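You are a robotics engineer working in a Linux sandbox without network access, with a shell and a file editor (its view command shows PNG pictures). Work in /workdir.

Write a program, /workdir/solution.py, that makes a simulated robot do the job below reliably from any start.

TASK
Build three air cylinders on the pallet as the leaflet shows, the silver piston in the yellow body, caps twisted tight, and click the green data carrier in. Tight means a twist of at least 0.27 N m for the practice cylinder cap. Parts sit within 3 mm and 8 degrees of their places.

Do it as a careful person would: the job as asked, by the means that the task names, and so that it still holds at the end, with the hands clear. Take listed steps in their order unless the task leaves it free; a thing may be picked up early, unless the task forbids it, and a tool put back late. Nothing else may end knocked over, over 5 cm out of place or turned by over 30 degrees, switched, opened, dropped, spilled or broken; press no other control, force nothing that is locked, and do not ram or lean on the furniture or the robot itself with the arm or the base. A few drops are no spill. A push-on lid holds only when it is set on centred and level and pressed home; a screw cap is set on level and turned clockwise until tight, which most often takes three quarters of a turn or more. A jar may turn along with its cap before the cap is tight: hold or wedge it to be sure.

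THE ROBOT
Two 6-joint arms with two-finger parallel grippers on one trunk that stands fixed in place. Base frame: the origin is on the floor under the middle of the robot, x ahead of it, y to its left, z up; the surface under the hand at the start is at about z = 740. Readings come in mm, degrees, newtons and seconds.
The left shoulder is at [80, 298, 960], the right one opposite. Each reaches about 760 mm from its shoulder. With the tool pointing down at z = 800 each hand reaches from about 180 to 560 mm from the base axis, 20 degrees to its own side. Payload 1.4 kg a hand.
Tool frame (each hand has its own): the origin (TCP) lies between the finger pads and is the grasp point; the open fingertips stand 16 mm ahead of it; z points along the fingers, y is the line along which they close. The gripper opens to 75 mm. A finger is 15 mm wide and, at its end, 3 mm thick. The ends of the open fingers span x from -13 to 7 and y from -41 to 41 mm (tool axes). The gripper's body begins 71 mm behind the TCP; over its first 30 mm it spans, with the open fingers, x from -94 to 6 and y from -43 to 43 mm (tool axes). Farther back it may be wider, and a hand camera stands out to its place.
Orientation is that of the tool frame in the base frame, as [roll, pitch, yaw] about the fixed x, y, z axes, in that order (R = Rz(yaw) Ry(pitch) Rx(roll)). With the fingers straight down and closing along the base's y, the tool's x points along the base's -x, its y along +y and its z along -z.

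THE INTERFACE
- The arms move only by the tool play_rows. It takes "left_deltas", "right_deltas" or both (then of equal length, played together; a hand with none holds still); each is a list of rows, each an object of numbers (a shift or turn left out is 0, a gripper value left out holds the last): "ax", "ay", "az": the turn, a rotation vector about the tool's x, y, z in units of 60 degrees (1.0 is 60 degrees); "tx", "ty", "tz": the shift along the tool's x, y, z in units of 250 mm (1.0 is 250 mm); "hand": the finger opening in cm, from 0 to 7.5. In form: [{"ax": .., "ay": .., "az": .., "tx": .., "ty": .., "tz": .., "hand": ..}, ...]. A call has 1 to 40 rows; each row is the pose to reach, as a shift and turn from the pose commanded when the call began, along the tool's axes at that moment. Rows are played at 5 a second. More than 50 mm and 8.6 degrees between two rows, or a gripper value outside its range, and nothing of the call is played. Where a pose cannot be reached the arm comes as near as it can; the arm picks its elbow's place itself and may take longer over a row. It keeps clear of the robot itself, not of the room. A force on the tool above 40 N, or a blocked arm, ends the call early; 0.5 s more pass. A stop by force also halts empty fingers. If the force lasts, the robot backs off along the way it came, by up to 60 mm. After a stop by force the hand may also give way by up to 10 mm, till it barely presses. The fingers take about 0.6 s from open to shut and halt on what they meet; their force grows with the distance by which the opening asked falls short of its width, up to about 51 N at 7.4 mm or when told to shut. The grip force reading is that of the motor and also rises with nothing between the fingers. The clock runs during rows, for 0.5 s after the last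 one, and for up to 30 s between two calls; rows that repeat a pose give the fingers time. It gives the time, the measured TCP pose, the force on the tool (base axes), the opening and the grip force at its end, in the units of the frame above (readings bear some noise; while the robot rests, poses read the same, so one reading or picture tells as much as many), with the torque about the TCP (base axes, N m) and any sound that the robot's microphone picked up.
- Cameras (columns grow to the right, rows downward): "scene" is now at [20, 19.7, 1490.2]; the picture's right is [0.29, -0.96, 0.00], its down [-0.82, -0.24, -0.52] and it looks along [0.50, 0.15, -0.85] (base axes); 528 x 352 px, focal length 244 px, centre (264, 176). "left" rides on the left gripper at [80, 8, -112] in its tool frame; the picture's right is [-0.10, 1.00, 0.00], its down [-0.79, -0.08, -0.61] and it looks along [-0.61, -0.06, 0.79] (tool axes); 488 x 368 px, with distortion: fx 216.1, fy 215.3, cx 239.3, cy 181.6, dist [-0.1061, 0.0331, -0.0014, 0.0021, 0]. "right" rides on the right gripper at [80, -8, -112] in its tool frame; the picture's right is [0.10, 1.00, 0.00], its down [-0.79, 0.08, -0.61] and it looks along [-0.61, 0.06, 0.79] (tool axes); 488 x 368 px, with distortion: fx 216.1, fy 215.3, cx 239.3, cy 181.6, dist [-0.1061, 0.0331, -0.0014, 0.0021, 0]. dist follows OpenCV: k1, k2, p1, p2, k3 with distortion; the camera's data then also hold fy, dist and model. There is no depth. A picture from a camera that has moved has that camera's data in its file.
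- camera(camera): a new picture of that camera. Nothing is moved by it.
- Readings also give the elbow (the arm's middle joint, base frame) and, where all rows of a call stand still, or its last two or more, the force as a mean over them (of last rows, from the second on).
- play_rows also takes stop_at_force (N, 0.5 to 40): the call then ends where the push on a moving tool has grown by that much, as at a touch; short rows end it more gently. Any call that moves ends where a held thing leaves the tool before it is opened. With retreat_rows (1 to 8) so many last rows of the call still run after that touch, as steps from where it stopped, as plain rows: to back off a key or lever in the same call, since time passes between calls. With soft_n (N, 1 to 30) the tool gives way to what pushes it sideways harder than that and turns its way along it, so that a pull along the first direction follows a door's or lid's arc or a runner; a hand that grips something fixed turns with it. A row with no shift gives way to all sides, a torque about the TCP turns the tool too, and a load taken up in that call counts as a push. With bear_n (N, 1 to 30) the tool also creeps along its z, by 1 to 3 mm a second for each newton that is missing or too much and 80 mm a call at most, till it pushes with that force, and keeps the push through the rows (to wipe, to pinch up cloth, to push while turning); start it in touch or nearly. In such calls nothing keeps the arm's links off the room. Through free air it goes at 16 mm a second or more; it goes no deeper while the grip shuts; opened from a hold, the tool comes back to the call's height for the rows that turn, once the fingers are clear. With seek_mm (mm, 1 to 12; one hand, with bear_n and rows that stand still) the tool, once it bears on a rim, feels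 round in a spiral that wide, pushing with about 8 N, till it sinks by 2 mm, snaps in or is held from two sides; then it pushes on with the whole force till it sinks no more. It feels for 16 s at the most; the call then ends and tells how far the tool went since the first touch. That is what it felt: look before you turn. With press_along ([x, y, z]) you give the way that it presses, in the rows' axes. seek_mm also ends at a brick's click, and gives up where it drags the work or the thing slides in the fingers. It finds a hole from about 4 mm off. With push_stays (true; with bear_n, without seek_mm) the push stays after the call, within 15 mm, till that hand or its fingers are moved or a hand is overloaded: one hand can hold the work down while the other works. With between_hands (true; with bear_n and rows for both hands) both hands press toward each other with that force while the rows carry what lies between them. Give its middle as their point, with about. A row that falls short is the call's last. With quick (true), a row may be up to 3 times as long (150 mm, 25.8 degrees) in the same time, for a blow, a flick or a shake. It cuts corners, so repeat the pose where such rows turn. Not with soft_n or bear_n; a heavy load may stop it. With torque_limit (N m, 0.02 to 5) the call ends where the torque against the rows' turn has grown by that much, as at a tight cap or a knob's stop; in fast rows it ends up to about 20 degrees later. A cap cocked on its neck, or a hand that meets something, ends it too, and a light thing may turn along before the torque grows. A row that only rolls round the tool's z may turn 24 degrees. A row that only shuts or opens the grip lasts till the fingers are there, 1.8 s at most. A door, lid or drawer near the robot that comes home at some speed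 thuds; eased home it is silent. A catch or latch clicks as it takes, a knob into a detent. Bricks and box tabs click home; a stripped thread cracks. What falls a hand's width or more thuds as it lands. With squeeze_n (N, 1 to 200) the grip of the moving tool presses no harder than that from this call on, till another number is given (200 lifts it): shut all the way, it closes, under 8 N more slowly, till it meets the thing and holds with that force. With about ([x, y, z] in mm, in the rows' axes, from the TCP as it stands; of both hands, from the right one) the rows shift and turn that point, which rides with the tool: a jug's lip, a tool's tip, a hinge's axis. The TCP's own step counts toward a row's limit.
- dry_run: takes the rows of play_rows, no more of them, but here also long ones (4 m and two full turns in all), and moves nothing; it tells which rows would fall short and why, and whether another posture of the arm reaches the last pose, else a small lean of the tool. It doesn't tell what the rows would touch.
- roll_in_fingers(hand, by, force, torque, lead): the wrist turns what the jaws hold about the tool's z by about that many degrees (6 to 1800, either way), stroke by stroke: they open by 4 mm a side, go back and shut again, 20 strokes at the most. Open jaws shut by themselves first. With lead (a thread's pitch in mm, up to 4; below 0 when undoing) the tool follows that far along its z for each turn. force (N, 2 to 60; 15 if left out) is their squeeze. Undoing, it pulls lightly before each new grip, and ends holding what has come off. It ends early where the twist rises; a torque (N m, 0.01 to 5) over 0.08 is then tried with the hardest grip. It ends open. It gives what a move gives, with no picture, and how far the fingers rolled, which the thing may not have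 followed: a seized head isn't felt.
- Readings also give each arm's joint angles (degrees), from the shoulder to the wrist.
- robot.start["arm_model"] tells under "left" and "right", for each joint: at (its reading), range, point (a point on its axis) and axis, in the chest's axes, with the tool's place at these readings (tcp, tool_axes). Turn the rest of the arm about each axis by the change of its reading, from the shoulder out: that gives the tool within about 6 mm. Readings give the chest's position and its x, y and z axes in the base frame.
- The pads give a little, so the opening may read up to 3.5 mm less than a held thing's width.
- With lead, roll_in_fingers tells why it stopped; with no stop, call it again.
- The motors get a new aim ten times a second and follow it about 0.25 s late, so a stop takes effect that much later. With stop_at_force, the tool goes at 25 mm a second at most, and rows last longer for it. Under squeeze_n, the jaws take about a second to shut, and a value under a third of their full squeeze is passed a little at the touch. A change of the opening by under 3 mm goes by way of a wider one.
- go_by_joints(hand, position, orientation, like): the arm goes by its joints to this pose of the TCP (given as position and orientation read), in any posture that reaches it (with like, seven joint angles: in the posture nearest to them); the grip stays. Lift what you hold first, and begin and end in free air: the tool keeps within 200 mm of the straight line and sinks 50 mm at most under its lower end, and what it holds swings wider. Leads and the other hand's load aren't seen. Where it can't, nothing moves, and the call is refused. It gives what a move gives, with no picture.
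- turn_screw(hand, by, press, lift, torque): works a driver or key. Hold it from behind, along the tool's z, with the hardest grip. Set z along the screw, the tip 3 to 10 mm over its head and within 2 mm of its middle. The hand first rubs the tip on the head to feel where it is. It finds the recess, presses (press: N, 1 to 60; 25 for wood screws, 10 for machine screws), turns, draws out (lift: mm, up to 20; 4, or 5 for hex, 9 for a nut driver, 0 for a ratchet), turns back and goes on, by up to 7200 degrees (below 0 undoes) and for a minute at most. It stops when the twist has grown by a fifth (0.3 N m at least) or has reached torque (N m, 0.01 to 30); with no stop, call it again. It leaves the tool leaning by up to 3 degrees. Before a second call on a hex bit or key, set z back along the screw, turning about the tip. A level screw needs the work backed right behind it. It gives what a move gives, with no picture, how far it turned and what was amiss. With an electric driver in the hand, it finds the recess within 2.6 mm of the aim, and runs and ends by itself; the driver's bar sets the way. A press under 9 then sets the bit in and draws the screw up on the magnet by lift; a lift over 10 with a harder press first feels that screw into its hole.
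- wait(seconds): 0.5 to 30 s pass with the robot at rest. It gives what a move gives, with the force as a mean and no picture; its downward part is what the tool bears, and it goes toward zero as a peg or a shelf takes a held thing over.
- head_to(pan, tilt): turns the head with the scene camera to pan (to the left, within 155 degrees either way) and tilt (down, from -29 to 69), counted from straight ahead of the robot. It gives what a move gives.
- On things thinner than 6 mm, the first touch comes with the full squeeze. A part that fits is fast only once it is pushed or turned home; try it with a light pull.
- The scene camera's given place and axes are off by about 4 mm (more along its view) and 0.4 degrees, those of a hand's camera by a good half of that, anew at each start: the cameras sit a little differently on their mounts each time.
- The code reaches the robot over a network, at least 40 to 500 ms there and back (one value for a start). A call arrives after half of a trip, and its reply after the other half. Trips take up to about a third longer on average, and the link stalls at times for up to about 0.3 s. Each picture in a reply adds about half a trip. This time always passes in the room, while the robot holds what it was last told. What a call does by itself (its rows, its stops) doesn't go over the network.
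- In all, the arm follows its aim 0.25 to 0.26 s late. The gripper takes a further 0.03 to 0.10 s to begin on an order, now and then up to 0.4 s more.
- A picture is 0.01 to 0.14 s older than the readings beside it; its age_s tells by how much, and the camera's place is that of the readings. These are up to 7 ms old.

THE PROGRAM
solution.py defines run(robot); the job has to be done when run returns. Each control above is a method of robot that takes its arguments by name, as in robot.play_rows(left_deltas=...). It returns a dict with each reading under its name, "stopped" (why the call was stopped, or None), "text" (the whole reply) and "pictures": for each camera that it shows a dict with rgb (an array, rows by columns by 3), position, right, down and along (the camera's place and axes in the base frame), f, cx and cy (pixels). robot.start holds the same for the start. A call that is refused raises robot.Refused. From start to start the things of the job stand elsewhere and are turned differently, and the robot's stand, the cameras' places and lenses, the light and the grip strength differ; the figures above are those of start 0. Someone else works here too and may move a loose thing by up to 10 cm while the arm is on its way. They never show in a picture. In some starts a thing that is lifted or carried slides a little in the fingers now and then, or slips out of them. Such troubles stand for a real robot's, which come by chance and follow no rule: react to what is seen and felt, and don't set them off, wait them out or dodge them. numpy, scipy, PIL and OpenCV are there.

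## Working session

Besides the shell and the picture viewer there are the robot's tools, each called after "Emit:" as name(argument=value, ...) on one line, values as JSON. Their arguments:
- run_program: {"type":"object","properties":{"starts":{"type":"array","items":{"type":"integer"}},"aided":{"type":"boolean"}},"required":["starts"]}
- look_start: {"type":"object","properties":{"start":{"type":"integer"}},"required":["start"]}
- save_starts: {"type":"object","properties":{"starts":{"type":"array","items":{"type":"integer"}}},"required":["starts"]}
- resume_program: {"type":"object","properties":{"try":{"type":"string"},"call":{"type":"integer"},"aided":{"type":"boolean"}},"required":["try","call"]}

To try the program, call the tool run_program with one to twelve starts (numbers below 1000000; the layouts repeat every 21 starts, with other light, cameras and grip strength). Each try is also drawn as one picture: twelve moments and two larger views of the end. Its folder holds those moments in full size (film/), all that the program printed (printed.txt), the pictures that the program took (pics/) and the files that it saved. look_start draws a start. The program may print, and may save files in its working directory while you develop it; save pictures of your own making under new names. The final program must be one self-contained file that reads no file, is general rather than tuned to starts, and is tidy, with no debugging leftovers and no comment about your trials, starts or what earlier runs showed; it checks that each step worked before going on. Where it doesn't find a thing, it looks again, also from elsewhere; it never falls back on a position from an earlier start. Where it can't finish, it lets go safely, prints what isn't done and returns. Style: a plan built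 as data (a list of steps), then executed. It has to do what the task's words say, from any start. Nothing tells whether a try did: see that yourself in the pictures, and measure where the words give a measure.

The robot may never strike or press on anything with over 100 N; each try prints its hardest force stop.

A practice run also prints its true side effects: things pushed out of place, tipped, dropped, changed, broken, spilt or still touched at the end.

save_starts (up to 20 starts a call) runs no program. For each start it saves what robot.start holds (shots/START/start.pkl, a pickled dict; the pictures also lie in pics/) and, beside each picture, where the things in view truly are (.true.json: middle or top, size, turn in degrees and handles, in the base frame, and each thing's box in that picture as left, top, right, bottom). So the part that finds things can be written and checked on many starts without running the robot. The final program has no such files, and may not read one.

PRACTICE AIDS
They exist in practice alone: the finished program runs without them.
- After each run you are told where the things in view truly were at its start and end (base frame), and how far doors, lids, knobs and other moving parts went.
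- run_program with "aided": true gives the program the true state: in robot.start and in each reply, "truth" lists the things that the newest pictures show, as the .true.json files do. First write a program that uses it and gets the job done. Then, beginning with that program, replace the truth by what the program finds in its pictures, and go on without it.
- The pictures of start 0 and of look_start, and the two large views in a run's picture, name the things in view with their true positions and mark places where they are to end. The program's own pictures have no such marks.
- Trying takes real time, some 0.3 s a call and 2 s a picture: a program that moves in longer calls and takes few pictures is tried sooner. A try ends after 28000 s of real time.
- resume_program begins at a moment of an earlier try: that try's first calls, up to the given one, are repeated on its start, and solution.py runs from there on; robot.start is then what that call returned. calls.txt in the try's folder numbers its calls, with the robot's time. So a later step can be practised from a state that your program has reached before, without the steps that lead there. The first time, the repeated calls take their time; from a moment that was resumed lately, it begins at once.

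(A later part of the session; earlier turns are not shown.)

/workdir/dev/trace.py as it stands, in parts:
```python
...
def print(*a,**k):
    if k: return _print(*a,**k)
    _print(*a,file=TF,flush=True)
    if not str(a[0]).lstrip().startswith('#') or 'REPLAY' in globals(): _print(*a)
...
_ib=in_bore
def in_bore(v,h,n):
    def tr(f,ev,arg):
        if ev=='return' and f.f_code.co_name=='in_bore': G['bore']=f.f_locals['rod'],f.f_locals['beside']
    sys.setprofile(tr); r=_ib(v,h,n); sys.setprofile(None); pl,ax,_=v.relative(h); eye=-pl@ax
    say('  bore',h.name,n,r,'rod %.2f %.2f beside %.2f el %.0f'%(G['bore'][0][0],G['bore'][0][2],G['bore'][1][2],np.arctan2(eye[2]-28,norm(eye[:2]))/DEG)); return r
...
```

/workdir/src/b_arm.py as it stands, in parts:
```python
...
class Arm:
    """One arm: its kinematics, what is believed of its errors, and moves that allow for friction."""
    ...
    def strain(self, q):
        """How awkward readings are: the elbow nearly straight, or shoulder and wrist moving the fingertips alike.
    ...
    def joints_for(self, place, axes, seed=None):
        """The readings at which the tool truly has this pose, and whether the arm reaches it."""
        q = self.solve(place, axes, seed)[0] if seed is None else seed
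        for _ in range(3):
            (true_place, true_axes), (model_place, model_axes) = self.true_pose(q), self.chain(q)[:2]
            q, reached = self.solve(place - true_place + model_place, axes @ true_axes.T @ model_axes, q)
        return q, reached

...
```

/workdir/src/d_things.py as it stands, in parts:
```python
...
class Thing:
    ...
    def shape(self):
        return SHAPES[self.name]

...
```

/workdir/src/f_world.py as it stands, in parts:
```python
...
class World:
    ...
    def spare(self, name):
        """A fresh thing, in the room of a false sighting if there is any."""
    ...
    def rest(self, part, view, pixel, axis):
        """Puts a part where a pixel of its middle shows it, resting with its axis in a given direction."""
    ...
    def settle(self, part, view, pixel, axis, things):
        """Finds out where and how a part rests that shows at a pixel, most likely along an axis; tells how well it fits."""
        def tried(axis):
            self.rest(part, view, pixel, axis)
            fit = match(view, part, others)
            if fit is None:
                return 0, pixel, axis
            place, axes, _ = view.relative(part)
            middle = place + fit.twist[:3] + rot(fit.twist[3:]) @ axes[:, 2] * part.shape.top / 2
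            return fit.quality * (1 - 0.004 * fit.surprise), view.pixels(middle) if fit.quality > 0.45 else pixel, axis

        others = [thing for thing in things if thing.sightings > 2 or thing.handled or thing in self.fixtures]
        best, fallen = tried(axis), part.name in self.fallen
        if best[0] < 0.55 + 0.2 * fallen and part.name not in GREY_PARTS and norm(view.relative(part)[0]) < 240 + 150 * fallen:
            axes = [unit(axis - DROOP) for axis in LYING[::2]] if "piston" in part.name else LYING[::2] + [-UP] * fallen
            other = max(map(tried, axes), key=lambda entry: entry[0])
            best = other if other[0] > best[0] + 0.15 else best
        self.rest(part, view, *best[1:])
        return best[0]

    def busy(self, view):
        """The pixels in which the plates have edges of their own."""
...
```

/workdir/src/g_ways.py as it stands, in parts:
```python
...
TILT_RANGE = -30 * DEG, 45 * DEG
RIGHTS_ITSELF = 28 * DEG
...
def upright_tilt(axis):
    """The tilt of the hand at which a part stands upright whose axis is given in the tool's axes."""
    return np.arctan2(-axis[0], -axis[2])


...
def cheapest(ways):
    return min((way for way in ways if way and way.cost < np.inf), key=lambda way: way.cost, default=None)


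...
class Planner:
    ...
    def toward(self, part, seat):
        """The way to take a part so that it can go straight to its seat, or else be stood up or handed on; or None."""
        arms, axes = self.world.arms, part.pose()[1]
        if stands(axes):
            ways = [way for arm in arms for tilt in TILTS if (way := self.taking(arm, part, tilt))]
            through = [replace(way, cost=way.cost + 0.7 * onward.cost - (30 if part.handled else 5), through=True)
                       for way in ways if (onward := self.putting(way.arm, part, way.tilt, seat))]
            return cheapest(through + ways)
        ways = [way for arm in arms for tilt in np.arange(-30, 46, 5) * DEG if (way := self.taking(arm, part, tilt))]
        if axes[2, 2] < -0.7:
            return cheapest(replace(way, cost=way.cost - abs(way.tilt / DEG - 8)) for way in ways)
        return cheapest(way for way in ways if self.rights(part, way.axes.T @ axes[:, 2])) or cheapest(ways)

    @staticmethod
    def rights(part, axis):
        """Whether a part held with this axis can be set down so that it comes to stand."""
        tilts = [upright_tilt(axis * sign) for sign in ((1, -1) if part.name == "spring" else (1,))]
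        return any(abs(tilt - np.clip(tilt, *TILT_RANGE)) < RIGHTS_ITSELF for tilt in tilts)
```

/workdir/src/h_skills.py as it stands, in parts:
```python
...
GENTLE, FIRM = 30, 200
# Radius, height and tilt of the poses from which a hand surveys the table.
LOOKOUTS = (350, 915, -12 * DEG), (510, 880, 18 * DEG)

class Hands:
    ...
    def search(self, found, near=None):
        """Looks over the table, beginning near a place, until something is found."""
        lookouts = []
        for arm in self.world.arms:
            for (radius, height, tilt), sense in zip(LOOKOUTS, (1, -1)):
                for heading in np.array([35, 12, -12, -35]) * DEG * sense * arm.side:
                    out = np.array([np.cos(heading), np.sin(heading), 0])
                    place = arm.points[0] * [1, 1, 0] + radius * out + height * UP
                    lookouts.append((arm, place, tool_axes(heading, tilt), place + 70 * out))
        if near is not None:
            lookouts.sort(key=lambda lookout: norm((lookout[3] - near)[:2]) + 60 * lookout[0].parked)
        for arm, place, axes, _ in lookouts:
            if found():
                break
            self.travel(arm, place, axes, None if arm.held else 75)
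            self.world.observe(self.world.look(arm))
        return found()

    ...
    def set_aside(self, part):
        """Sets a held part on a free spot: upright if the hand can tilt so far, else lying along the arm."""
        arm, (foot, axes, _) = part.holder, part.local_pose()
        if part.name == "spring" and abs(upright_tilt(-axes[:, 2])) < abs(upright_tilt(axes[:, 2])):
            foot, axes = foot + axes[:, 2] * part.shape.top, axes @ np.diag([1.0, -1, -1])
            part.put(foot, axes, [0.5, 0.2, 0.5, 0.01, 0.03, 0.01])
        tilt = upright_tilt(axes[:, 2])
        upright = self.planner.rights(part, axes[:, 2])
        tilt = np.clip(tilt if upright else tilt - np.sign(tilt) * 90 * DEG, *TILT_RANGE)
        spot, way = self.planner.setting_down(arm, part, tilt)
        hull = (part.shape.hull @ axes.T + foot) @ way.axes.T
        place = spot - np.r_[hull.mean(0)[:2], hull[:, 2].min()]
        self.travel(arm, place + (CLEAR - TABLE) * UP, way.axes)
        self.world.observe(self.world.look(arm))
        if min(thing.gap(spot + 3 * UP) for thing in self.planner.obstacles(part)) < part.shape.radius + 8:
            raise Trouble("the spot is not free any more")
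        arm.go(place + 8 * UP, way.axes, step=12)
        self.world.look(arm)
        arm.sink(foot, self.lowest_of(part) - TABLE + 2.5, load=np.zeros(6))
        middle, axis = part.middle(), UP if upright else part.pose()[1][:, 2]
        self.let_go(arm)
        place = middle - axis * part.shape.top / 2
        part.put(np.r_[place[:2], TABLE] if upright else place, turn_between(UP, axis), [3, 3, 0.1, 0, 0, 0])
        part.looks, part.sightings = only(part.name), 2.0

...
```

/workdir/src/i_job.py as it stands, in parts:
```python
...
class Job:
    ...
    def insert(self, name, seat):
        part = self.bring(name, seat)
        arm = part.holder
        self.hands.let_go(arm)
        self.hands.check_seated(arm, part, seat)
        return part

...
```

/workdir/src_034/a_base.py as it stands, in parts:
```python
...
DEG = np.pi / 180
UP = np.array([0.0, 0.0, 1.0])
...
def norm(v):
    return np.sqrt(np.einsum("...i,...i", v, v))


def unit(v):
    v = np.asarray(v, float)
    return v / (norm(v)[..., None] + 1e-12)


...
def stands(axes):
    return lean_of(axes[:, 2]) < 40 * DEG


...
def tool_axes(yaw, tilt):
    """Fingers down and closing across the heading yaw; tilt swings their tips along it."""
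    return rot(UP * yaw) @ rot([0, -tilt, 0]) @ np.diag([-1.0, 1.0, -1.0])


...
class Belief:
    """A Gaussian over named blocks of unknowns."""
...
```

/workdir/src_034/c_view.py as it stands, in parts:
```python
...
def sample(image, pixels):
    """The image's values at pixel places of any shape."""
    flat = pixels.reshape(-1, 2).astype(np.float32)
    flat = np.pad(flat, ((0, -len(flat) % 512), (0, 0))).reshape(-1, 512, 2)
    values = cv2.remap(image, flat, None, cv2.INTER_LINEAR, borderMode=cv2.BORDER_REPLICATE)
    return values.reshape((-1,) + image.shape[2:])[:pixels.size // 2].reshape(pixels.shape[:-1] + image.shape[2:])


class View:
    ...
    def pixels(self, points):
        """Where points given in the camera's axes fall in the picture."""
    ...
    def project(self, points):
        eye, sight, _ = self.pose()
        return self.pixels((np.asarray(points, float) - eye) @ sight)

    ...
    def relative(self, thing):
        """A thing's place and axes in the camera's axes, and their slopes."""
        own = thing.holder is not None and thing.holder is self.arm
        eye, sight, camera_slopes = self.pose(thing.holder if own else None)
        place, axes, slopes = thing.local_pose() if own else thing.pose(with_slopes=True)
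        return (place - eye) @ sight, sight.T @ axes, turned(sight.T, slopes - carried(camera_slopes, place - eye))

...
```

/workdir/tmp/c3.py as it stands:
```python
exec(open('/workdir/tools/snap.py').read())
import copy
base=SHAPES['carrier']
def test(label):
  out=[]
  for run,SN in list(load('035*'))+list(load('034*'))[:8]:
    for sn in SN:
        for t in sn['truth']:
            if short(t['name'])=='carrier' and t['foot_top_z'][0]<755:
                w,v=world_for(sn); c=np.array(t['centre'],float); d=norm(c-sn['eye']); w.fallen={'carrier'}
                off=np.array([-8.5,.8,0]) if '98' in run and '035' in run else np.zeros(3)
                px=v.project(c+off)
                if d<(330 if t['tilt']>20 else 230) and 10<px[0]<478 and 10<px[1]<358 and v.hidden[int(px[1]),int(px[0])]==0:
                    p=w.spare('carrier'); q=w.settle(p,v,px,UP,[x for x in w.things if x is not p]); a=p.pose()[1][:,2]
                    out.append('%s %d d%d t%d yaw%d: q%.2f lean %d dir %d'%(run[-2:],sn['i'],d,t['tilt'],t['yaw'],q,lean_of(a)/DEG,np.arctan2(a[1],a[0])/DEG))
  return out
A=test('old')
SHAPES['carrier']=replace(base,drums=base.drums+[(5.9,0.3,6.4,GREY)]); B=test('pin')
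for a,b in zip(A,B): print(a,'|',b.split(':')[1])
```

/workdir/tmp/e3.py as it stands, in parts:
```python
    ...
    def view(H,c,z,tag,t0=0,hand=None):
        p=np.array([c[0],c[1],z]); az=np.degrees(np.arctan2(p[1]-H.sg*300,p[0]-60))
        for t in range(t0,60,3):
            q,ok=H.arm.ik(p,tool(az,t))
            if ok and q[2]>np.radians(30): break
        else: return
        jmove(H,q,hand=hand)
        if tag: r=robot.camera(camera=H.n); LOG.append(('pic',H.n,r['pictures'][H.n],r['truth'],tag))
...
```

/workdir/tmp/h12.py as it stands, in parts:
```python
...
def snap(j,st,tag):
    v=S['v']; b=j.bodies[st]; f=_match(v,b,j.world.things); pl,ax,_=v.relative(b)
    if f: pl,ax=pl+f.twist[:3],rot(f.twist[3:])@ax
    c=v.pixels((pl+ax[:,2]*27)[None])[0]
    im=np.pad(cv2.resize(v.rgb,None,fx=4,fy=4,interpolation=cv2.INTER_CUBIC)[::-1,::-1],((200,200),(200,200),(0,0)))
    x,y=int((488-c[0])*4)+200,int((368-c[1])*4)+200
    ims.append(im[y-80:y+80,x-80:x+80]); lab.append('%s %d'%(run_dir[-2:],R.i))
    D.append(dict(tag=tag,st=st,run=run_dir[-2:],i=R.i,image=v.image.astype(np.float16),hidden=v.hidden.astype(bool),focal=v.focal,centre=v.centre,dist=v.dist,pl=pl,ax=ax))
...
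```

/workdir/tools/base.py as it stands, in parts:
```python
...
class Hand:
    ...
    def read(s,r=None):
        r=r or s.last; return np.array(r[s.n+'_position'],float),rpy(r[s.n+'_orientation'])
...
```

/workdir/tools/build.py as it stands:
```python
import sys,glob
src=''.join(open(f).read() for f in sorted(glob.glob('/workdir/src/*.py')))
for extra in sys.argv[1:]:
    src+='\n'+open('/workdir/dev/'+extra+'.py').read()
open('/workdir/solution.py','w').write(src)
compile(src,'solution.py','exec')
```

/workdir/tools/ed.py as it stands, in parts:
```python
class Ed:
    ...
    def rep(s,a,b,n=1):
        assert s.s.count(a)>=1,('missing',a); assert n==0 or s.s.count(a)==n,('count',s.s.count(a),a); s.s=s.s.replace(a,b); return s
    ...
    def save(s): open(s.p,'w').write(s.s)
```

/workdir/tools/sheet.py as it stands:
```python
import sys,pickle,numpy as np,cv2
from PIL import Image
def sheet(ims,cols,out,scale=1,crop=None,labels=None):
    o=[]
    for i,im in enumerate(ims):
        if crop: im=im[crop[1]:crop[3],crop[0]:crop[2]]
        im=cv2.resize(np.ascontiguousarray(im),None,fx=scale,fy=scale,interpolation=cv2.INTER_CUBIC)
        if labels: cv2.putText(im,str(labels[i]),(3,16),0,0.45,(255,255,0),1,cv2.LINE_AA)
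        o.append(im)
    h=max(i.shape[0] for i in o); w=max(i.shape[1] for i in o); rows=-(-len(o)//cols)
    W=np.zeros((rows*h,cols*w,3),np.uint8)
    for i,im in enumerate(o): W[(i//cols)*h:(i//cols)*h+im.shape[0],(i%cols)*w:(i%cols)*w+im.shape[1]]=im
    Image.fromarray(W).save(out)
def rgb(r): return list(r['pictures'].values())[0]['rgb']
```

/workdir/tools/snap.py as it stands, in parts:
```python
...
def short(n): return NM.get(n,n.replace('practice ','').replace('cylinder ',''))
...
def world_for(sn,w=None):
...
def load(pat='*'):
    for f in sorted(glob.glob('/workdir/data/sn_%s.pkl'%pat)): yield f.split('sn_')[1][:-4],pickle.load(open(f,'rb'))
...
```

```bash
cd /workdir && export OPENBLAS_NUM_THREADS=1 && cat tools/ed.py && python - <<'E'
import sys; sys.path.insert(0,'tools')
from ed import Ed
e=Ed('f_')
e.rep('''            best = other if other[0] > best[0] + 0.15 else best
        self.rest(part, view, *best[1:])
''','''            best = other if other[0] > best[0] + 0.15 else best
        self.rest(part, view, *best[1:])
        if part.name == "carrier" and not stands(part.axes) and faces_wrongly(view, part):
            self.rest(part, view, best[1], -best[2])
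''')
e.save()
e=Ed('e_')
e.rep('''def in_bore(''','''def faces_wrongly(view, carrier):
    """Whether the end of a fallen carrier that faces the camera has the colour of its other end: the pin is pale."""
    place, axes, _ = view.relative(carrier)
    facing = -unit(place) @ axes[:, 2]
    colour = sample(view.image, view.pixels(place + axes[:, 2] * (21 if facing > 0 else 2))[None])[0]
    return abs(facing) > 0.3 and (colour[0] < 0.7 * colour[1]) != (facing > 0)


def in_bore(''')
e.save()
e=Ed('g_')
e.rep('''        return cheapest(way for way in ways if self.rights(part, way.axes.T @ axes[:, 2])) or cheapest(ways)

    @staticmethod
    def rights(part, axis):
        """Whether a part held with this axis can be set down so that it comes to stand."""
        tilts = [upright_tilt(axis * sign) for sign in ((1, -1) if part.name == "spring" else (1,))]
        return any(abs(tilt - np.clip(tilt, *TILT_RANGE)) < RIGHTS_ITSELF for tilt in tilts)
''','''        leans = [self.least_lean(part, way.axes.T @ axes[:, 2]) for way in ways]
        return cheapest(replace(way, cost=way.cost + part.shape.tippy * lean / DEG)
                        for way, lean in zip(ways, leans) if lean < RIGHTS_ITSELF) or cheapest(ways)

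    @staticmethod
    def least_lean(part, axis):
        """How far from upright a part held with this axis stays when it is set down."""
        tilts = [upright_tilt(axis * sign) for sign in ((1, -1) if part.name == "spring" else (1,))]
        return min(abs(tilt - np.clip(tilt, *TILT_RANGE)) for tilt in tilts)
'''.replace('part.shape.tippy *','(part.name == "carrier") *'))
e.save()
e=Ed('h_')
e.rep('upright = self.planner.rights(part, axes[:, 2])','upright = self.planner.least_lean(part, axes[:, 2]) < RIGHTS_ITSELF')
e.rep('''# Radius, height and tilt of the poses from which a hand surveys the table.
LOOKOUTS = (350, 915, -12 * DEG), (510, 880, 18 * DEG)''','''# Radius, height and tilt of the poses from which a hand surveys the table; the last is for parts that have fallen.
LOOKOUTS = (350, 915, -12 * DEG), (510, 880, 18 * DEG), (240, 915, -12 * DEG)''')
e.rep('zip(LOOKOUTS, (1, -1)):','zip(LOOKOUTS[:3 if self.world.fallen else 2], (1, -1, 1)):')
e.save()
E
sed -i 's/^A=test.*/A=test("x")/; s/^SHAPES.*//; s/^for a,b.*/print(*A[:17],sep="\\n")/; s/+list(load(.034.*\[:8\]//' tmp/c3.py; python tmp/c3.py
cat > tmp/c5.py <<'E'
exec(open('/workdir/tools/snap.py').read())
LOG=pickle.load(open('/workdir/runs/035_start97/log.pkl','rb'))
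class R: start=LOG[0][2]
b=Belief()
for n in ('left','right'):
    arm=Arm(R,b,n)
    for h in np.array([35,12,-12,-35])*DEG:
        out=np.array([np.cos(h),np.sin(h),0]); pl=arm.points[0]*[1,1,0]+240*out+915*UP
        q,ok=arm.joints_for(pl,tool_axes(h,-12*DEG)); print(n,pl,q/DEG,ok,arm.strain(q))
print(arm.limits/DEG)
E
python tmp/c5.py
```

```text
class Ed:
    def __init__(s,name):
        import glob; s.p=glob.glob('/workdir/src/'+name+'*')[0] if '/' not in name else name; s.s=open(s.p).read()
    def rep(s,a,b,n=1):
        assert s.s.count(a)>=1,('missing',a); assert n==0 or s.s.count(a)==n,('count',s.s.count(a),a); s.s=s.s.replace(a,b); return s
    def between(s,a,b,new):
        i=s.s.index(a); j=s.s.index(b,i+1) if b else len(s.s); s.s=s.s[:i]+new+s.s[j:]; return s
    def save(s): open(s.p,'w').write(s.s)
97 854 d184 t0 yaw146: q0.91 lean 0 dir 0
97 886 d203 t0 yaw106: q0.92 lean 0 dir 0
97 933 d316 t180 yaw-16: q0.86 lean 180 dir 0
97 977 d199 t180 yaw-16: q0.85 lean 180 dir 0
97 1018 d204 t90 yaw41: q0.83 lean 89 dir -59
97 1052 d198 t180 yaw13: q0.86 lean 180 dir 0
97 1090 d205 t90 yaw42: q0.83 lean 89 dir -59
97 1123 d200 t180 yaw12: q0.88 lean 180 dir 0
98 1468 d200 t0 yaw73: q0.93 lean 0 dir 0
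98 1531 d182 t90 yaw3: q0.60 lean 89 dir -90
98 1581 d212 t90 yaw39: q0.72 lean 89 dir -30
98 1615 d213 t90 yaw124: q0.86 lean 89 dir 29
98 1621 d205 t90 yaw124: q0.86 lean 89 dir 29
98 1627 d203 t90 yaw124: q0.63 lean 89 dir 29
98 1675 d212 t90 yaw125: q0.84 lean 89 dir 29
98 1681 d205 t90 yaw125: q0.84 lean 89 dir 29
98 1687 d185 t90 yaw125: q0.74 lean 89 dir 29
left [256.7  437.56 915.  ] [-35.02  15.74 104.92  71.46  90.    -0.  ] True 0.0
left [294.86 349.8  915.  ] [-12.02  15.74 104.92  71.46  90.    -0.  ] True 0.0
left [294.86 250.   915.  ] [ 11.98  15.74 104.92  71.46  90.    -0.  ] True 0.0
left [256.7  162.24 915.  ] [ 34.98  15.74 104.92  71.46  90.    -0.  ] True 0.0
right [ 256.7  -162.44  915.  ] [ 35.02  15.75 104.92  71.45  90.    -0.  ] True 0.0
right [ 294.86 -250.2   915.  ] [ 12.02  15.75 104.92  71.45  90.    -0.  ] True 0.0
right [ 294.86 -350.    915.  ] [-11.98  15.75 104.92  71.45  90.    -0.  ] True 0.0
right [ 256.7  -437.76  915.  ] [-34.98  15.75 104.92  71.45  90.    -0.  ] True 0.0
[[-148.  173.]
 [ -88.  118.]
 [   2.  175.]
 [ -88.   88.]
 [   2.  178.]
 [-118.  118.]]
```

```bash
cd /workdir && export OPENBLAS_NUM_THREADS=1 && grep -n "faces_wrongly" src/*.py && cat > tmp/c6.py <<'E'
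exec(open('/workdir/tools/snap.py').read())
for run,SN in list(load('035*')):
    for sn in SN:
        for t in sn['truth']:
            if short(t['name'])=='carrier' and t['foot_top_z'][0]<755 and t['tilt']>20:
                w,v=world_for(sn); c=np.array(t['centre'],float); d=norm(c-sn['eye']); w.fallen={'carrier'}
                off=np.array([-8.5,.8,0]) if '98' in run and '035' in run else np.zeros(3)
                px=v.project(c+off)
                if d<330 and 10<px[0]<478 and 10<px[1]<358 and v.hidden[int(px[1]),int(px[0])]==0:
                    p=w.spare('carrier'); w.settle(p,v,px,UP,[]); pl,ax,_=v.relative(p); f=-unit(pl)@ax[:,2]
                    cols=[sample(v.image,v.pixels(pl+ax[:,2]*z)[None])[0] for z in (0,1,2,3,4,5)]
                    print(run[-2:],sn['i'],t['tilt'],'facing %.2f'%f,np.array([c[0]/c[1] for c in cols]),np.array([c[0] for c in cols]))
E
python tmp/c6.py
```

```text
src/e_find.py:169:def faces_wrongly(view, carrier):
src/f_world.py:189:        if part.name == "carrier" and not stands(part.axes) and faces_wrongly(view, part):
97 933 180 facing -0.92 [1.02 1.02 1.02 1.02 1.02 1.02] [1.33 1.33 1.33 1.33 1.33 1.32]
97 977 180 facing -0.85 [1.02 1.02 1.02 1.02 1.02 1.02] [1.26 1.26 1.26 1.26 1.25 1.26]
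97 1018 90 facing -0.36 [0.98 0.95 0.9  0.8  0.65 0.63] [0.66 0.61 0.58 0.44 0.29 0.29]
97 1052 180 facing -0.87 [1.03 1.03 1.03 1.03 1.03 1.03] [1.29 1.29 1.29 1.29 1.29 1.29]
97 1090 90 facing -0.37 [0.98 0.93 0.86 0.78 0.69 0.68] [0.65 0.56 0.46 0.4  0.32 0.32]
97 1123 180 facing -0.86 [1.04 1.04 1.04 1.03 1.03 1.03] [1.32 1.32 1.32 1.32 1.3  1.3 ]
98 1531 90 facing -0.73 [1.01 1.   1.   1.01 1.01 1.01] [0.6  0.61 0.62 0.63 0.63 0.63]
98 1581 90 facing -0.11 [1.02 1.02 1.02 1.01 0.98 0.9 ] [0.98 1.01 1.02 1.01 0.98 0.87]
98 1615 90 facing -0.51 [0.97 0.98 0.98 0.99 1.   1.  ] [0.6  0.6  0.63 0.72 0.87 0.87]
98 1621 90 facing -0.27 [0.96 0.99 1.01 1.01 1.01 1.  ] [0.6  0.71 0.91 0.94 0.83 0.77]
98 1627 90 facing -0.08 [1.01 1.02 1.03 1.03 1.01 0.94] [1.1  1.24 1.25 1.22 1.18 1.03]
98 1675 90 facing -0.51 [0.97 0.97 0.98 0.99 1.01 1.01] [0.59 0.59 0.62 0.72 0.82 0.83]
98 1681 90 facing -0.26 [0.98 0.99 1.   1.01 1.   1.  ] [0.65 0.71 0.84 0.88 0.85 0.84]
98 1687 90 facing -0.72 [0.96 0.96 0.97 0.97 0.97 0.98] [0.6  0.61 0.61 0.61 0.62 0.68]
```

```bash
cd /workdir && export OPENBLAS_NUM_THREADS=1 && python - <<'E'
import sys; sys.path.insert(0,'tools')
from ed import Ed
e=Ed('e_')
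e.rep('(21 if facing > 0 else 2)','(19 if facing > 0 else 5)').rep('colour[0] < 0.7 * colour[1]','colour[0] < 0.8 * colour[1]').save()
E
python tmp/c3.py | sed -n 5,12p; python tools/build.py trace && rm -rf src_036 && cp -r src src_036 && wc -l solution.py
```

```text
97 1018 d204 t90 yaw41: q0.83 lean 89 dir 120
97 1052 d198 t180 yaw13: q0.86 lean 180 dir 0
97 1090 d205 t90 yaw42: q0.83 lean 89 dir 120
97 1123 d200 t180 yaw12: q0.88 lean 180 dir 0
98 1468 d200 t0 yaw73: q0.93 lean 0 dir 0
98 1531 d182 t90 yaw3: q0.60 lean 89 dir -90
98 1581 d212 t90 yaw39: q0.72 lean 89 dir -30
98 1615 d213 t90 yaw124: q0.86 lean 89 dir 29
2340 solution.py
```

Emit:
run_program(starts=[99,100,101,102,103,104,105,106,107,108,109,110], aided=true)

```text
start 99: the program ran to its end; ended at 1929 s after 1276 calls; force stops 0; side effects: none; picture: runs/036_start99/film.png
truly, at the start (base frame, mm): practice pallet middle [552.0, 77.0, 754.0], turned 92.0 degrees; red practice cylinder body middle [534.0, 484.0, 755.0], turned -176.0 degrees; black practice piston middle [383.0, -279.0, 754.0], turned 126.0 degrees; practice spring middle [384.0, -167.0, 750.0], turned -91.0 degrees; yellow practice cylinder body middle [375.0, 213.0, 755.0], turned -24.0 degrees; silver practice piston middle [396.0, -35.0, 754.0], turned -11.0 degrees; practice spring middle [443.0, 124.0, 750.0], turned -107.0 degrees; practice spring middle [407.0, -93.0, 750.0], turned 107.0 degrees; practice cylinder cap middle [566.0, 406.0, 768.0], turned -89.0 degrees; practice cylinder cap middle [569.0, 254.0, 768.0], turned -89.0 degrees; data carrier middle [443.0, 39.0, 750.0], turned -81.0 degrees; cylinder shell board middle [525.0, 330.0, 753.0], turned -89.0 degrees;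 piston and spring board middle [510.0, -155.0, 747.0], turned -90.0 degrees
truly, at the end (base frame, mm): practice pallet middle [552.0, 77.0, 754.0], turned 92.0 degrees; red practice cylinder body middle [540.0, 3.0, 777.0], turned 100.0 degrees; black practice piston middle [535.0, 151.0, 779.0], turned -158.0 degrees; yellow practice cylinder body middle [537.0, 77.0, 777.0], turned -35.0 degrees; silver practice piston middle [537.0, 77.0, 779.0], turned 4.0 degrees; white practice cylinder body middle [535.0, 150.0, 777.0], turned -155.0 degrees; black practice piston middle [540.0, 4.0, 779.0], turned 162.0 degrees; practice cylinder cap middle [540.0, 3.0, 791.0], turned 140.0 degrees; practice cylinder cap middle [537.0, 77.0, 791.0], turned 139.0 degrees; practice cylinder cap middle [535.0, 150.0, 791.0], turned 168.0 degrees; data carrier middle [590.0, 78.0, 772.0], turned -55.0 degrees; cylinder shell board middle [525.0, 330.0, 753.0], turned -89.0 degrees
tighten red - the left arm stopped in row 2 (left hand): the held thing left the tool; the commanded pose is now the measured one
tighten red - the left arm stopped in row 1 (left hand): the held thing left the tool; the commanded pose is now the measured one
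tighten white - the left arm stopped in row 2 (left hand): the held thing left the tool; the commanded pose is now the measured one
calls 1277 pictures 241 cpu 135

start 100: the program ran to its end; ended at 1368 s after 1133 calls; force stops 0; side effects: none; picture: runs/036_start100/film.png
truly, at the start (base frame, mm): practice pallet middle [437.0, 35.0, 754.0], turned 5.0 degrees; red practice cylinder body middle [445.0, 484.0, 755.0], turned 110.0 degrees; black practice piston middle [621.0, -168.0, 754.0], turned -173.0 degrees; practice spring middle [589.0, -17.0, 750.0], turned 121.0 degrees; yellow practice cylinder body middle [640.0, 371.0, 755.0], turned 117.0 degrees; silver practice piston middle [439.0, -301.0, 754.0], turned -125.0 degrees; practice spring middle [389.0, -81.0, 750.0], turned 133.0 degrees; white practice cylinder body middle [379.0, 211.0, 755.0], turned -15.0 degrees; black practice piston middle [495.0, 158.0, 754.0], turned 57.0 degrees; practice cylinder cap middle [552.0, 411.0, 768.0], turned -90.0 degrees; practice cylinder cap middle [552.0, 335.0, 768.0], turned -90.0 degrees; practice cylinder cap middle [552.0, 259.0, 768.0], turned -90.0 degrees; data carrier middle [571.0, 144.0, 750.0], turned -125.0 degrees; piston and spring board middle [510.0, -155.0, 747.0], turned -90.0 degrees; cylinder shell board middle [510.0, 335.0, 753.0], turned -90.0 degrees
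truly, at the end (base frame, mm): practice pallet middle [437.0, 35.0, 754.0], turned 5.0 degrees; red practice cylinder body middle [362.0, 43.0, 777.0], turned 10.0 degrees; black practice piston middle [509.0, 56.0, 779.0], turned -93.0 degrees; practice spring middle [436.0, 50.0, 781.0], turned 139.0 degrees; yellow practice cylinder body middle [435.0, 49.0, 777.0], turned 72.0 degrees; silver practice piston middle [435.0, 50.0, 779.0], turned -90.0 degrees; practice spring middle [363.0, 45.0, 781.0], turned 145.0 degrees; white practice cylinder body middle [509.0, 55.0, 777.0], turned -24.0 degrees; black practice piston middle [362.0, 44.0, 779.0], turned 29.0 degrees; practice cylinder cap middle [435.0, 49.0, 791.0], turned 118.0 degrees; practice cylinder cap middle [362.0, 43.0, 791.0], turned 137.0 degrees; practice cylinder cap middle [509.0, 55.0, 791.0], turned 127.0 degrees; data carrier middle [440.0, -3.0, 772.0], turned -177.0 degrees; cylinder shell board middle [510.0, 335.0, 753.0], turned -90.0 degrees
calls 1134 pictures 211 cpu 124

start 101: the program ran to its end; ended at 1549 s after 1235 calls; force stops 0; side effects: none; picture: runs/036_start101/film.png
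truly, at the start (base frame, mm): practice pallet middle [498.0, 79.0, 754.0], turned -88.0 degrees; red practice cylinder body middle [446.0, 508.0, 755.0], turned -170.0 degrees; black practice piston middle [448.0, -327.0, 754.0], turned 22.0 degrees; practice spring middle [630.0, -158.0, 750.0], turned 57.0 degrees; yellow practice cylinder body middle [620.0, 356.0, 755.0], turned 23.0 degrees; practice spring middle [363.0, -62.0, 750.0], turned -123.0 degrees; white practice cylinder body middle [636.0, 461.0, 755.0], turned -112.0 degrees; black practice piston middle [373.0, 230.0, 754.0], turned -140.0 degrees; practice spring middle [398.0, -110.0, 750.0], turned -153.0 degrees; practice cylinder cap middle [552.0, 411.0, 768.0], turned -90.0 degrees; practice cylinder cap middle [552.0, 335.0, 768.0], turned -90.0 degrees; practice cylinder cap middle [552.0, 259.0, 768.0], turned -90.0 degrees; data carrier middle [417.0, -171.0, 750.0], turned -179.0 degrees; piston and spring board middle [510.0, -155.0, 747.0], turned -90.0 degrees; cylinder shell board middle [510.0, 335.0, 753.0], turned -90.0 degrees
truly, at the end (base frame, mm): practice pallet middle [498.0, 79.0, 754.0], turned -88.0 degrees; red practice cylinder body middle [509.0, 153.0, 777.0], turned 144.0 degrees; yellow practice cylinder body middle [511.0, 79.0, 777.0], turned -28.0 degrees; silver practice piston middle [511.0, 80.0, 779.0], turned 91.0 degrees; white practice cylinder body middle [514.0, 5.0, 777.0], turned -160.0 degrees; black practice piston middle [515.0, 6.0, 779.0], turned -170.0 degrees; practice cylinder cap middle [509.0, 153.0, 791.0], turned 148.0 degrees; practice cylinder cap middle [511.0, 79.0, 791.0], turned 149.0 degrees; practice cylinder cap middle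 [514.0, 5.0, 791.0], turned 152.0 degrees; data carrier middle [460.0, 77.0, 772.0], turned -171.0 degrees; cylinder shell board middle [510.0, 335.0, 753.0], turned -90.0 degrees
drop_in silver piston yellow - the silver piston is not where it was
set_cap yellow - the cap rests on the rim
calls 1236 pictures 226 cpu 129

start 102: the program ran to its end; ended at 1498 s after 1185 calls; force stops 0; side effects: none; picture: runs/036_start102/film.png
truly, at the start (base frame, mm): practice pallet middle [483.0, 138.0, 754.0], turned -91.0 degrees; red practice cylinder body middle [361.0, 196.0, 755.0], turned -71.0 degrees; black practice piston middle [405.0, -18.0, 754.0], turned 49.0 degrees; practice spring middle [376.0, 72.0, 750.0], turned -81.0 degrees; yellow practice cylinder body middle [525.0, 557.0, 755.0], turned -165.0 degrees; silver practice piston middle [589.0, 13.0, 754.0], turned -95.0 degrees; practice spring middle [426.0, -238.0, 750.0], turned 100.0 degrees; white practice cylinder body middle [384.0, 412.0, 755.0], turned 85.0 degrees; black practice piston middle [581.0, 124.0, 754.0], turned 125.0 degrees; practice spring middle [513.0, -266.0, 750.0], turned 122.0 degrees; practice cylinder cap middle [566.0, 462.0, 768.0], turned -88.0 degrees; practice cylinder cap middle [568.0, 386.0, 768.0], turned -88.0 degrees; practice cylinder cap middle [571.0, 310.0, 768.0], turned -88.0 degrees; data carrier middle [463.0, -228.0, 750.0], turned 4.0 degrees; piston and spring board middle [510.0, -105.0, 747.0], turned -90.0 degrees; cylinder shell board middle [526.0, 385.0, 753.0], turned -88.0 degrees
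truly, at the end (base frame, mm): practice pallet middle [483.0, 138.0, 754.0], turned -91.0 degrees; red practice cylinder body middle [498.0, 211.0, 777.0], turned -64.0 degrees; black practice piston middle [498.0, 212.0, 779.0], turned 62.0 degrees; yellow practice cylinder body middle [497.0, 138.0, 777.0], turned 173.0 degrees; silver practice piston middle [497.0, 139.0, 779.0], turned -79.0 degrees; white practice cylinder body middle [495.0, 64.0, 777.0], turned 37.0 degrees; practice cylinder cap middle [497.0, 138.0, 791.0], turned 145.0 degrees; practice cylinder cap middle [498.0, 211.0, 791.0], turned 146.0 degrees; practice cylinder cap middle [495.0, 64.0, 791.0], turned 153.0 degrees; data carrier middle [446.0, 139.0, 772.0], turned 4.0 degrees; cylinder shell board middle [526.0, 385.0, 753.0], turned -88.0 degrees
calls 1186 pictures 217 cpu 124

start 103: the program ran to its end; ended at 1830 s after 1203 calls; force stops 0; side effects: none; picture: runs/036_start103/film.png
truly, at the start (base frame, mm): practice pallet middle [506.0, 125.0, 754.0], turned -10.0 degrees; red practice cylinder body middle [374.0, 281.0, 755.0], turned 126.0 degrees; black practice piston middle [553.0, -306.0, 754.0], turned 68.0 degrees; practice spring middle [389.0, -49.0, 750.0], turned -140.0 degrees; yellow practice cylinder body middle [628.0, 395.0, 755.0], turned 154.0 degrees; silver practice piston middle [387.0, -110.0, 754.0], turned 158.0 degrees; practice spring middle [450.0, -294.0, 750.0], turned -70.0 degrees; white practice cylinder body middle [405.0, 474.0, 755.0], turned 126.0 degrees; black practice piston middle [522.0, -44.0, 754.0], turned 140.0 degrees; practice spring middle [385.0, -172.0, 750.0], turned -164.0 degrees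; practice cylinder cap middle [509.0, 419.0, 768.0], turned -82.0 degrees; practice cylinder cap middle [520.0, 344.0, 768.0], turned -82.0 degrees; practice cylinder cap middle [530.0, 269.0, 768.0], turned -82.0 degrees; data carrier middle [449.0, -35.0, 750.0], turned -23.0 degrees; piston and spring board middle [501.0, -157.0, 747.0], turned -91.0 degrees; cylinder shell board middle [478.0, 338.0, 753.0], turned -82.0 degrees
truly, at the end (base frame, mm): practice pallet middle [506.0, 125.0, 754.0], turned -10.0 degrees; red practice cylinder body middle [435.0, 152.0, 777.0], turned 110.0 degrees; black practice piston middle [435.0, 152.0, 779.0], turned 121.0 degrees; practice spring middle [434.0, 154.0, 781.0], turned -115.0 degrees; yellow practice cylinder body middle [509.0, 139.0, 777.0], turned 119.0 degrees; silver practice piston middle [509.0, 139.0, 779.0], turned -173.0 degrees; practice spring middle [508.0, 140.0, 781.0], turned 6.0 degrees; white practice cylinder body middle [581.0, 126.0, 777.0], turned 33.0 degrees; black practice piston middle [581.0, 127.0, 779.0], turned 116.0 degrees; practice cylinder cap middle [435.0, 152.0, 791.0], turned 152.0 degrees; practice cylinder cap middle [509.0, 139.0, 791.0], turned 162.0 degrees; practice cylinder cap middle [581.0, 126.0, 791.0], turned 169.0 degrees; data carrier middle [500.0, 88.0, 772.0], turned -24.0 degrees; cylinder shell board middle [478.0, 338.0, 753.0], turned -82.0 degrees
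calls 1204 pictures 214 cpu 124

start 104: the program ran to its end; ended at 1875 s after 1257 calls; force stops 0; side effects: none; picture: runs/036_start104/film.png
truly, at the start (base frame, mm): practice pallet middle [462.0, 137.0, 754.0], turned 90.0 degrees; red practice cylinder body middle [514.0, 555.0, 755.0], turned -79.0 degrees; black practice piston middle [598.0, 3.0, 754.0], turned 164.0 degrees; practice spring middle [398.0, -208.0, 750.0], turned 116.0 degrees; yellow practice cylinder body middle [591.0, 552.0, 755.0], turned -55.0 degrees; silver practice piston middle [389.0, -86.0, 754.0], turned -142.0 degrees; white practice cylinder body middle [365.0, 374.0, 755.0], turned -73.0 degrees; black practice piston middle [609.0, 92.0, 754.0], turned -27.0 degrees; practice spring middle [531.0, -218.0, 750.0], turned -157.0 degrees; practice cylinder cap middle [573.0, 451.0, 768.0], turned -96.0 degrees; practice cylinder cap middle [565.0, 376.0, 768.0], turned -96.0 degrees; practice cylinder cap middle [557.0, 300.0, 768.0], turned -96.0 degrees; data carrier middle [526.0, -277.0, 750.0], turned -15.0 degrees; piston and spring board middle [517.0, -106.0, 747.0], turned -94.0 degrees; cylinder shell board middle [523.0, 380.0, 753.0], turned -96.0 degrees
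truly, at the end (base frame, mm): practice pallet middle [462.0, 137.0, 754.0], turned 90.0 degrees; red practice cylinder body middle [448.0, 63.0, 777.0], turned -147.0 degrees; black practice piston middle [448.0, 63.0, 779.0], turned 165.0 degrees; practice spring middle [446.0, 213.0, 781.0], turned -170.0 degrees; yellow practice cylinder body middle [447.0, 136.0, 777.0], turned -108.0 degrees; silver practice piston middle [447.0, 137.0, 779.0], turned -122.0 degrees; white practice cylinder body middle [447.0, 211.0, 777.0], turned -102.0 degrees; black practice piston middle [447.0, 212.0, 779.0], turned -18.0 degrees; practice spring middle [447.0, 138.0, 781.0], turned -175.0 degrees; practice cylinder cap middle [448.0, 63.0, 791.0], turned 108.0 degrees; practice cylinder cap middle [447.0, 211.0, 791.0], turned 150.0 degrees; practice cylinder cap middle [447.0, 136.0, 791.0], turned 135.0 degrees; data carrier middle [500.0, 137.0, 772.0], turned 58.0 degrees; cylinder shell board middle [523.0, 380.0, 753.0], turned -96.0 degrees
drop_in spring yellow - the spring does not go into the yellow body
calls 1258 pictures 230 cpu 120

start 105: the program ran to its end; ended at 1418 s after 1160 calls; force stops 0; side effects: none; picture: runs/036_start105/film.png
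truly, at the start (base frame, mm): practice pallet middle [490.0, 135.0, 754.0], turned -90.0 degrees; red practice cylinder body middle [558.0, 531.0, 755.0], turned -24.0 degrees; black practice piston middle [477.0, -264.0, 754.0], turned -2.0 degrees; practice spring middle [374.0, 209.0, 750.0], turned -38.0 degrees; yellow practice cylinder body middle [393.0, 520.0, 755.0], turned -164.0 degrees; silver practice piston middle [608.0, 6.0, 754.0], turned -43.0 degrees; white practice cylinder body middle [389.0, 378.0, 755.0], turned 120.0 degrees; black practice piston middle [402.0, -17.0, 754.0], turned 133.0 degrees; practice spring middle [361.0, -37.0, 750.0], turned 171.0 degrees; practice cylinder cap middle [552.0, 461.0, 768.0], turned -90.0 degrees; practice cylinder cap middle [552.0, 385.0, 768.0], turned -90.0 degrees; practice cylinder cap middle [552.0, 309.0, 768.0], turned -90.0 degrees; data carrier middle [361.0, 157.0, 750.0], turned 161.0 degrees; piston and spring board middle [519.0, -116.0, 747.0], turned -88.0 degrees; cylinder shell board middle [510.0, 385.0, 753.0], turned -90.0 degrees
truly, at the end (base frame, mm): practice pallet middle [490.0, 135.0, 754.0], turned -90.0 degrees; red practice cylinder body middle [503.0, 209.0, 777.0], turned -67.0 degrees; yellow practice cylinder body middle [503.0, 135.0, 777.0], turned 139.0 degrees; silver practice piston middle [504.0, 135.0, 779.0], turned 1.0 degrees; white practice cylinder body middle [504.0, 61.0, 777.0], turned 68.0 degrees; black practice piston middle [503.0, 209.0, 779.0], turned 156.0 degrees; practice cylinder cap middle [503.0, 209.0, 791.0], turned 136.0 degrees; practice cylinder cap middle [503.0, 135.0, 791.0], turned 149.0 degrees; practice cylinder cap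 middle [504.0, 61.0, 791.0], turned 135.0 degrees; data carrier middle [452.0, 135.0, 772.0], turned 179.0 degrees; cylinder shell board middle [510.0, 385.0, 753.0], turned -90.0 degrees
set_body red - the red body is not where it was
drop_in spring yellow - the spring is not where it was
calls 1161 pictures 214 cpu 120

start 106: the program ran to its end; ended at 1791 s after 1278 calls; force stops 0; side effects: none; picture: runs/036_start106/film.png
truly, at the start (base frame, mm): practice pallet middle [471.0, 92.0, 754.0], turned -179.0 degrees; red practice cylinder body middle [577.0, -66.0, 755.0], turned 17.0 degrees; practice spring middle [495.0, -319.0, 750.0], turned -42.0 degrees; yellow practice cylinder body middle [553.0, 456.0, 755.0], turned -88.0 degrees; silver practice piston middle [469.0, -174.0, 754.0], turned 178.0 degrees; practice spring middle [424.0, -238.0, 750.0], turned 128.0 degrees; white practice cylinder body middle [443.0, 355.0, 755.0], turned 20.0 degrees; black practice piston middle [626.0, 144.0, 754.0], turned -5.0 degrees; practice spring middle [421.0, -183.0, 750.0], turned 140.0 degrees; practice cylinder cap middle [615.0, 379.0, 768.0], turned -86.0 degrees; practice cylinder cap middle [621.0, 303.0, 768.0], turned -86.0 degrees; practice cylinder cap middle [627.0, 228.0, 768.0], turned -86.0 degrees; data carrier middle [496.0, -90.0, 750.0], turned -71.0 degrees; piston and spring board middle [560.0, -205.0, 747.0], turned -90.0 degrees; cylinder shell board middle [579.0, 300.0, 753.0], turned -86.0 degrees
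truly, at the end (base frame, mm): practice pallet middle [471.0, 92.0, 754.0], turned -179.0 degrees; red practice cylinder body middle [545.0, 79.0, 777.0], turned -17.0 degrees; black practice piston middle [397.0, 77.0, 779.0], turned 151.0 degrees; yellow practice cylinder body middle [471.0, 77.0, 777.0], turned -118.0 degrees; white practice cylinder body middle [397.0, 76.0, 777.0], turned -25.0 degrees; practice cylinder cap middle [397.0, 76.0, 791.0], turned 140.0 degrees; practice cylinder cap middle [471.0, 77.0, 791.0], turned 155.0 degrees; practice cylinder cap middle [545.0, 79.0, 791.0], turned 150.0 degrees; data carrier middle [471.0, 129.0, 772.0], turned -136.0 degrees
calls 1279 pictures 235 cpu 132

start 107: the program ran to its end; ended at 1386 s after 1146 calls; force stops 0; side effects: none; picture: runs/036_start107/film.png
truly, at the start (base frame, mm): practice pallet middle [446.0, -11.0, 754.0], turned -178.0 degrees; red practice cylinder body middle [623.0, 42.0, 755.0], turned 170.0 degrees; black practice piston middle [429.0, -108.0, 754.0], turned 69.0 degrees; practice spring middle [415.0, -286.0, 750.0], turned -20.0 degrees; yellow practice cylinder body middle [401.0, 400.0, 755.0], turned -178.0 degrees; practice spring middle [613.0, -68.0, 750.0], turned -16.0 degrees; white practice cylinder body middle [489.0, 276.0, 766.0], turned 11.0 degrees; black practice piston middle [483.0, 88.0, 754.0], turned -21.0 degrees; practice spring middle [572.0, -130.0, 750.0], turned -21.0 degrees; practice cylinder cap middle [556.0, 367.0, 768.0], turned -79.0 degrees; practice cylinder cap middle [571.0, 292.0, 768.0], turned -79.0 degrees; practice cylinder cap middle [586.0, 218.0, 768.0], turned -79.0 degrees;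 data carrier middle [463.0, -386.0, 750.0], turned -32.0 degrees; cylinder shell board middle [530.0, 284.0, 753.0], turned -79.0 degrees; piston and spring board middle [560.0, -255.0, 747.0], turned -90.0 degrees
truly, at the end (base frame, mm): practice pallet middle [446.0, -11.0, 754.0], turned -178.0 degrees; red practice cylinder body middle [520.0, -22.0, 777.0], turned 158.0 degrees; black practice piston middle [373.0, -27.0, 779.0], turned 74.0 degrees; yellow practice cylinder body middle [446.0, -25.0, 777.0], turned 125.0 degrees; white practice cylinder body middle [372.0, -28.0, 777.0], turned -34.0 degrees; practice cylinder cap middle [446.0, -25.0, 791.0], turned 143.0 degrees; practice cylinder cap middle [372.0, -28.0, 791.0], turned 146.0 degrees; practice cylinder cap middle [520.0, -22.0, 791.0], turned 165.0 degrees; cylinder shell board middle [530.0, 284.0, 753.0], turned -78.0 degrees
calls 1147 pictures 215 cpu 119

start 108: the program ran to its end; ended at 1404 s after 1137 calls; force stops 0; side effects: none; picture: runs/036_start108/film.png
truly, at the start (base frame, mm): practice pallet middle [493.0, 73.0, 754.0], turned -90.0 degrees; red practice cylinder body middle [570.0, 502.0, 755.0], turned 139.0 degrees; black practice piston middle [402.0, -234.0, 754.0], turned -65.0 degrees; practice spring middle [516.0, -306.0, 750.0], turned 23.0 degrees; yellow practice cylinder body middle [390.0, 423.0, 755.0], turned 60.0 degrees; silver practice piston middle [635.0, -163.0, 754.0], turned 60.0 degrees; practice spring middle [370.0, -15.0, 750.0], turned 28.0 degrees; white practice cylinder body middle [658.0, 376.0, 755.0], turned 46.0 degrees; black practice piston middle [444.0, -280.0, 754.0], turned 72.0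 degrees; practice spring middle [393.0, 70.0, 750.0], turned 173.0 degrees; practice cylinder cap middle [558.0, 416.0, 768.0], turned -89.0 degrees; practice cylinder cap middle [560.0, 340.0, 768.0], turned -89.0 degrees; practice cylinder cap middle [562.0, 264.0, 768.0], turned -89.0 degrees; data carrier middle [604.0, -205.0, 750.0], turned -91.0 degrees; piston and spring board middle [510.0, -155.0, 747.0], turned -90.0 degrees; cylinder shell board middle [518.0, 339.0, 753.0], turned -89.0 degrees
truly, at the end (base frame, mm): practice pallet middle [493.0, 73.0, 754.0], turned -90.0 degrees; red practice cylinder body middle [508.0, 147.0, 777.0], turned 99.0 degrees; black practice piston middle [506.0, 0.0, 779.0], turned -60.0 degrees; yellow practice cylinder body middle [506.0, 73.0, 777.0], turned 13.0 degrees; silver practice piston middle [507.0, 74.0, 779.0], turned 122.0 degrees; white practice cylinder body middle [506.0, -1.0, 777.0], turned 33.0 degrees; practice cylinder cap middle [508.0, 147.0, 791.0], turned 150.0 degrees; practice cylinder cap middle [506.0, 73.0, 791.0], turned 148.0 degrees; practice cylinder cap middle [506.0, -1.0, 791.0], turned 136.0 degrees; data carrier middle [455.0, 73.0, 772.0], turned -87.0 degrees; cylinder shell board middle [518.0, 339.0, 753.0], turned -89.0 degrees
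drop_in black piston red - the black piston is not where it was
calls 1138 pictures 214 cpu 127

start 109: the program ran to its end; ended at 1882 s after 1233 calls; force stops 0; side effects: none; picture: runs/036_start109/film.png
truly, at the start (base frame, mm): practice pallet middle [491.0, 125.0, 754.0], turned -86.0 degrees; red practice cylinder body middle [646.0, 397.0, 755.0], turned -117.0 degrees; black practice piston middle [370.0, -29.0, 754.0], turned 172.0 degrees; practice spring middle [568.0, -247.0, 750.0], turned -79.0 degrees; yellow practice cylinder body middle [375.0, 381.0, 755.0], turned -122.0 degrees; silver practice piston middle [434.0, -228.0, 754.0], turned 151.0 degrees; practice spring middle [388.0, 175.0, 750.0], turned -126.0 degrees; white practice cylinder body middle [486.0, 520.0, 755.0], turned -178.0 degrees; black practice piston middle [598.0, 28.0, 754.0], turned -16.0 degrees; practice cylinder cap middle [579.0, 457.0, 768.0], turned -92.0 degrees; practice cylinder cap middle [577.0, 381.0, 768.0], turned -92.0 degrees; data carrier middle [374.0, 117.0, 750.0], turned 138.0 degrees; piston and spring board middle [491.0, -110.0, 747.0], turned -88.0 degrees; cylinder shell board middle [535.0, 382.0, 753.0], turned -92.0 degrees
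truly, at the end (base frame, mm): practice pallet middle [492.0, 125.0, 754.0], turned -86.0 degrees; red practice cylinder body middle [500.0, 200.0, 777.0], turned -141.0 degrees; yellow practice cylinder body middle [505.0, 126.0, 777.0], turned -157.0 degrees; silver practice piston middle [504.0, 127.0, 779.0], turned 109.0 degrees; white practice cylinder body middle [510.0, 52.0, 777.0], turned 60.0 degrees; black practice piston middle [500.0, 201.0, 779.0], turned -37.0 degrees; practice cylinder cap middle [505.0, 126.0, 791.0], turned 124.0 degrees; practice cylinder cap middle [500.0, 200.0, 791.0], turned 155.0 degrees; practice cylinder cap middle [510.0, 52.0, 791.0], turned 148.0 degrees; data carrier middle [454.0, 122.0, 772.0], turned 159.0 degrees; cylinder shell board middle [535.0, 382.0, 753.0], turned -92.0 degrees
drop_in spring white - the spring is not where it was
calls 1234 pictures 225 cpu 117

start 110: the program ran to its end; ended at 1463 s after 1168 calls; force stops 0; side effects: none; picture: runs/036_start110/film.png
truly, at the start (base frame, mm): practice pallet middle [503.0, 45.0, 754.0], turned -89.0 degrees; red practice cylinder body middle [468.0, 209.0, 766.0], turned 0.0 degrees; black practice piston middle [418.0, -172.0, 754.0], turned -67.0 degrees; practice spring middle [614.0, -134.0, 750.0], turned -55.0 degrees; yellow practice cylinder body middle [368.0, 365.0, 755.0], turned 64.0 degrees; silver practice piston middle [601.0, -212.0, 754.0], turned -19.0 degrees; practice spring middle [608.0, 8.0, 750.0], turned -50.0 degrees; white practice cylinder body middle [439.0, 453.0, 755.0], turned 39.0 degrees; black practice piston middle [639.0, -222.0, 754.0], turned 179.0 degrees; practice spring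 middle [452.0, -322.0, 750.0], turned -47.0 degrees; practice cylinder cap middle [552.0, 361.0, 768.0], turned -90.0 degrees; practice cylinder cap middle [552.0, 285.0, 768.0], turned -90.0 degrees; practice cylinder cap middle [552.0, 209.0, 768.0], turned -90.0 degrees; data carrier middle [383.0, -70.0, 750.0], turned -20.0 degrees; piston and spring board middle [510.0, -205.0, 747.0], turned -90.0 degrees; cylinder shell board middle [510.0, 285.0, 753.0], turned -90.0 degrees
truly, at the end (base frame, mm): practice pallet middle [503.0, 45.0, 754.0], turned -89.0 degrees; red practice cylinder body middle [515.0, 119.0, 777.0], turned -11.0 degrees; yellow practice cylinder body middle [516.0, 45.0, 777.0], turned 23.0 degrees; white practice cylinder body middle [517.0, -29.0, 777.0], turned -21.0 degrees; black practice piston middle [515.0, 120.0, 779.0], turned -129.0 degrees; practice cylinder cap middle [515.0, 119.0, 791.0], turned 150.0 degrees; practice cylinder cap middle [517.0, -29.0, 791.0], turned 131.0 degrees; practice cylinder cap middle [516.0, 45.0, 791.0], turned 161.0 degrees; data carrier middle [465.0, 44.0, 772.0], turned 12.0 degrees; cylinder shell board middle [510.0, 285.0, 753.0], turned -90.0 degrees; piston and spring board middle [510.0, -205.0, 747.0], turned -90.0 degrees
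calls 1169 pictures 214 cpu 123
```

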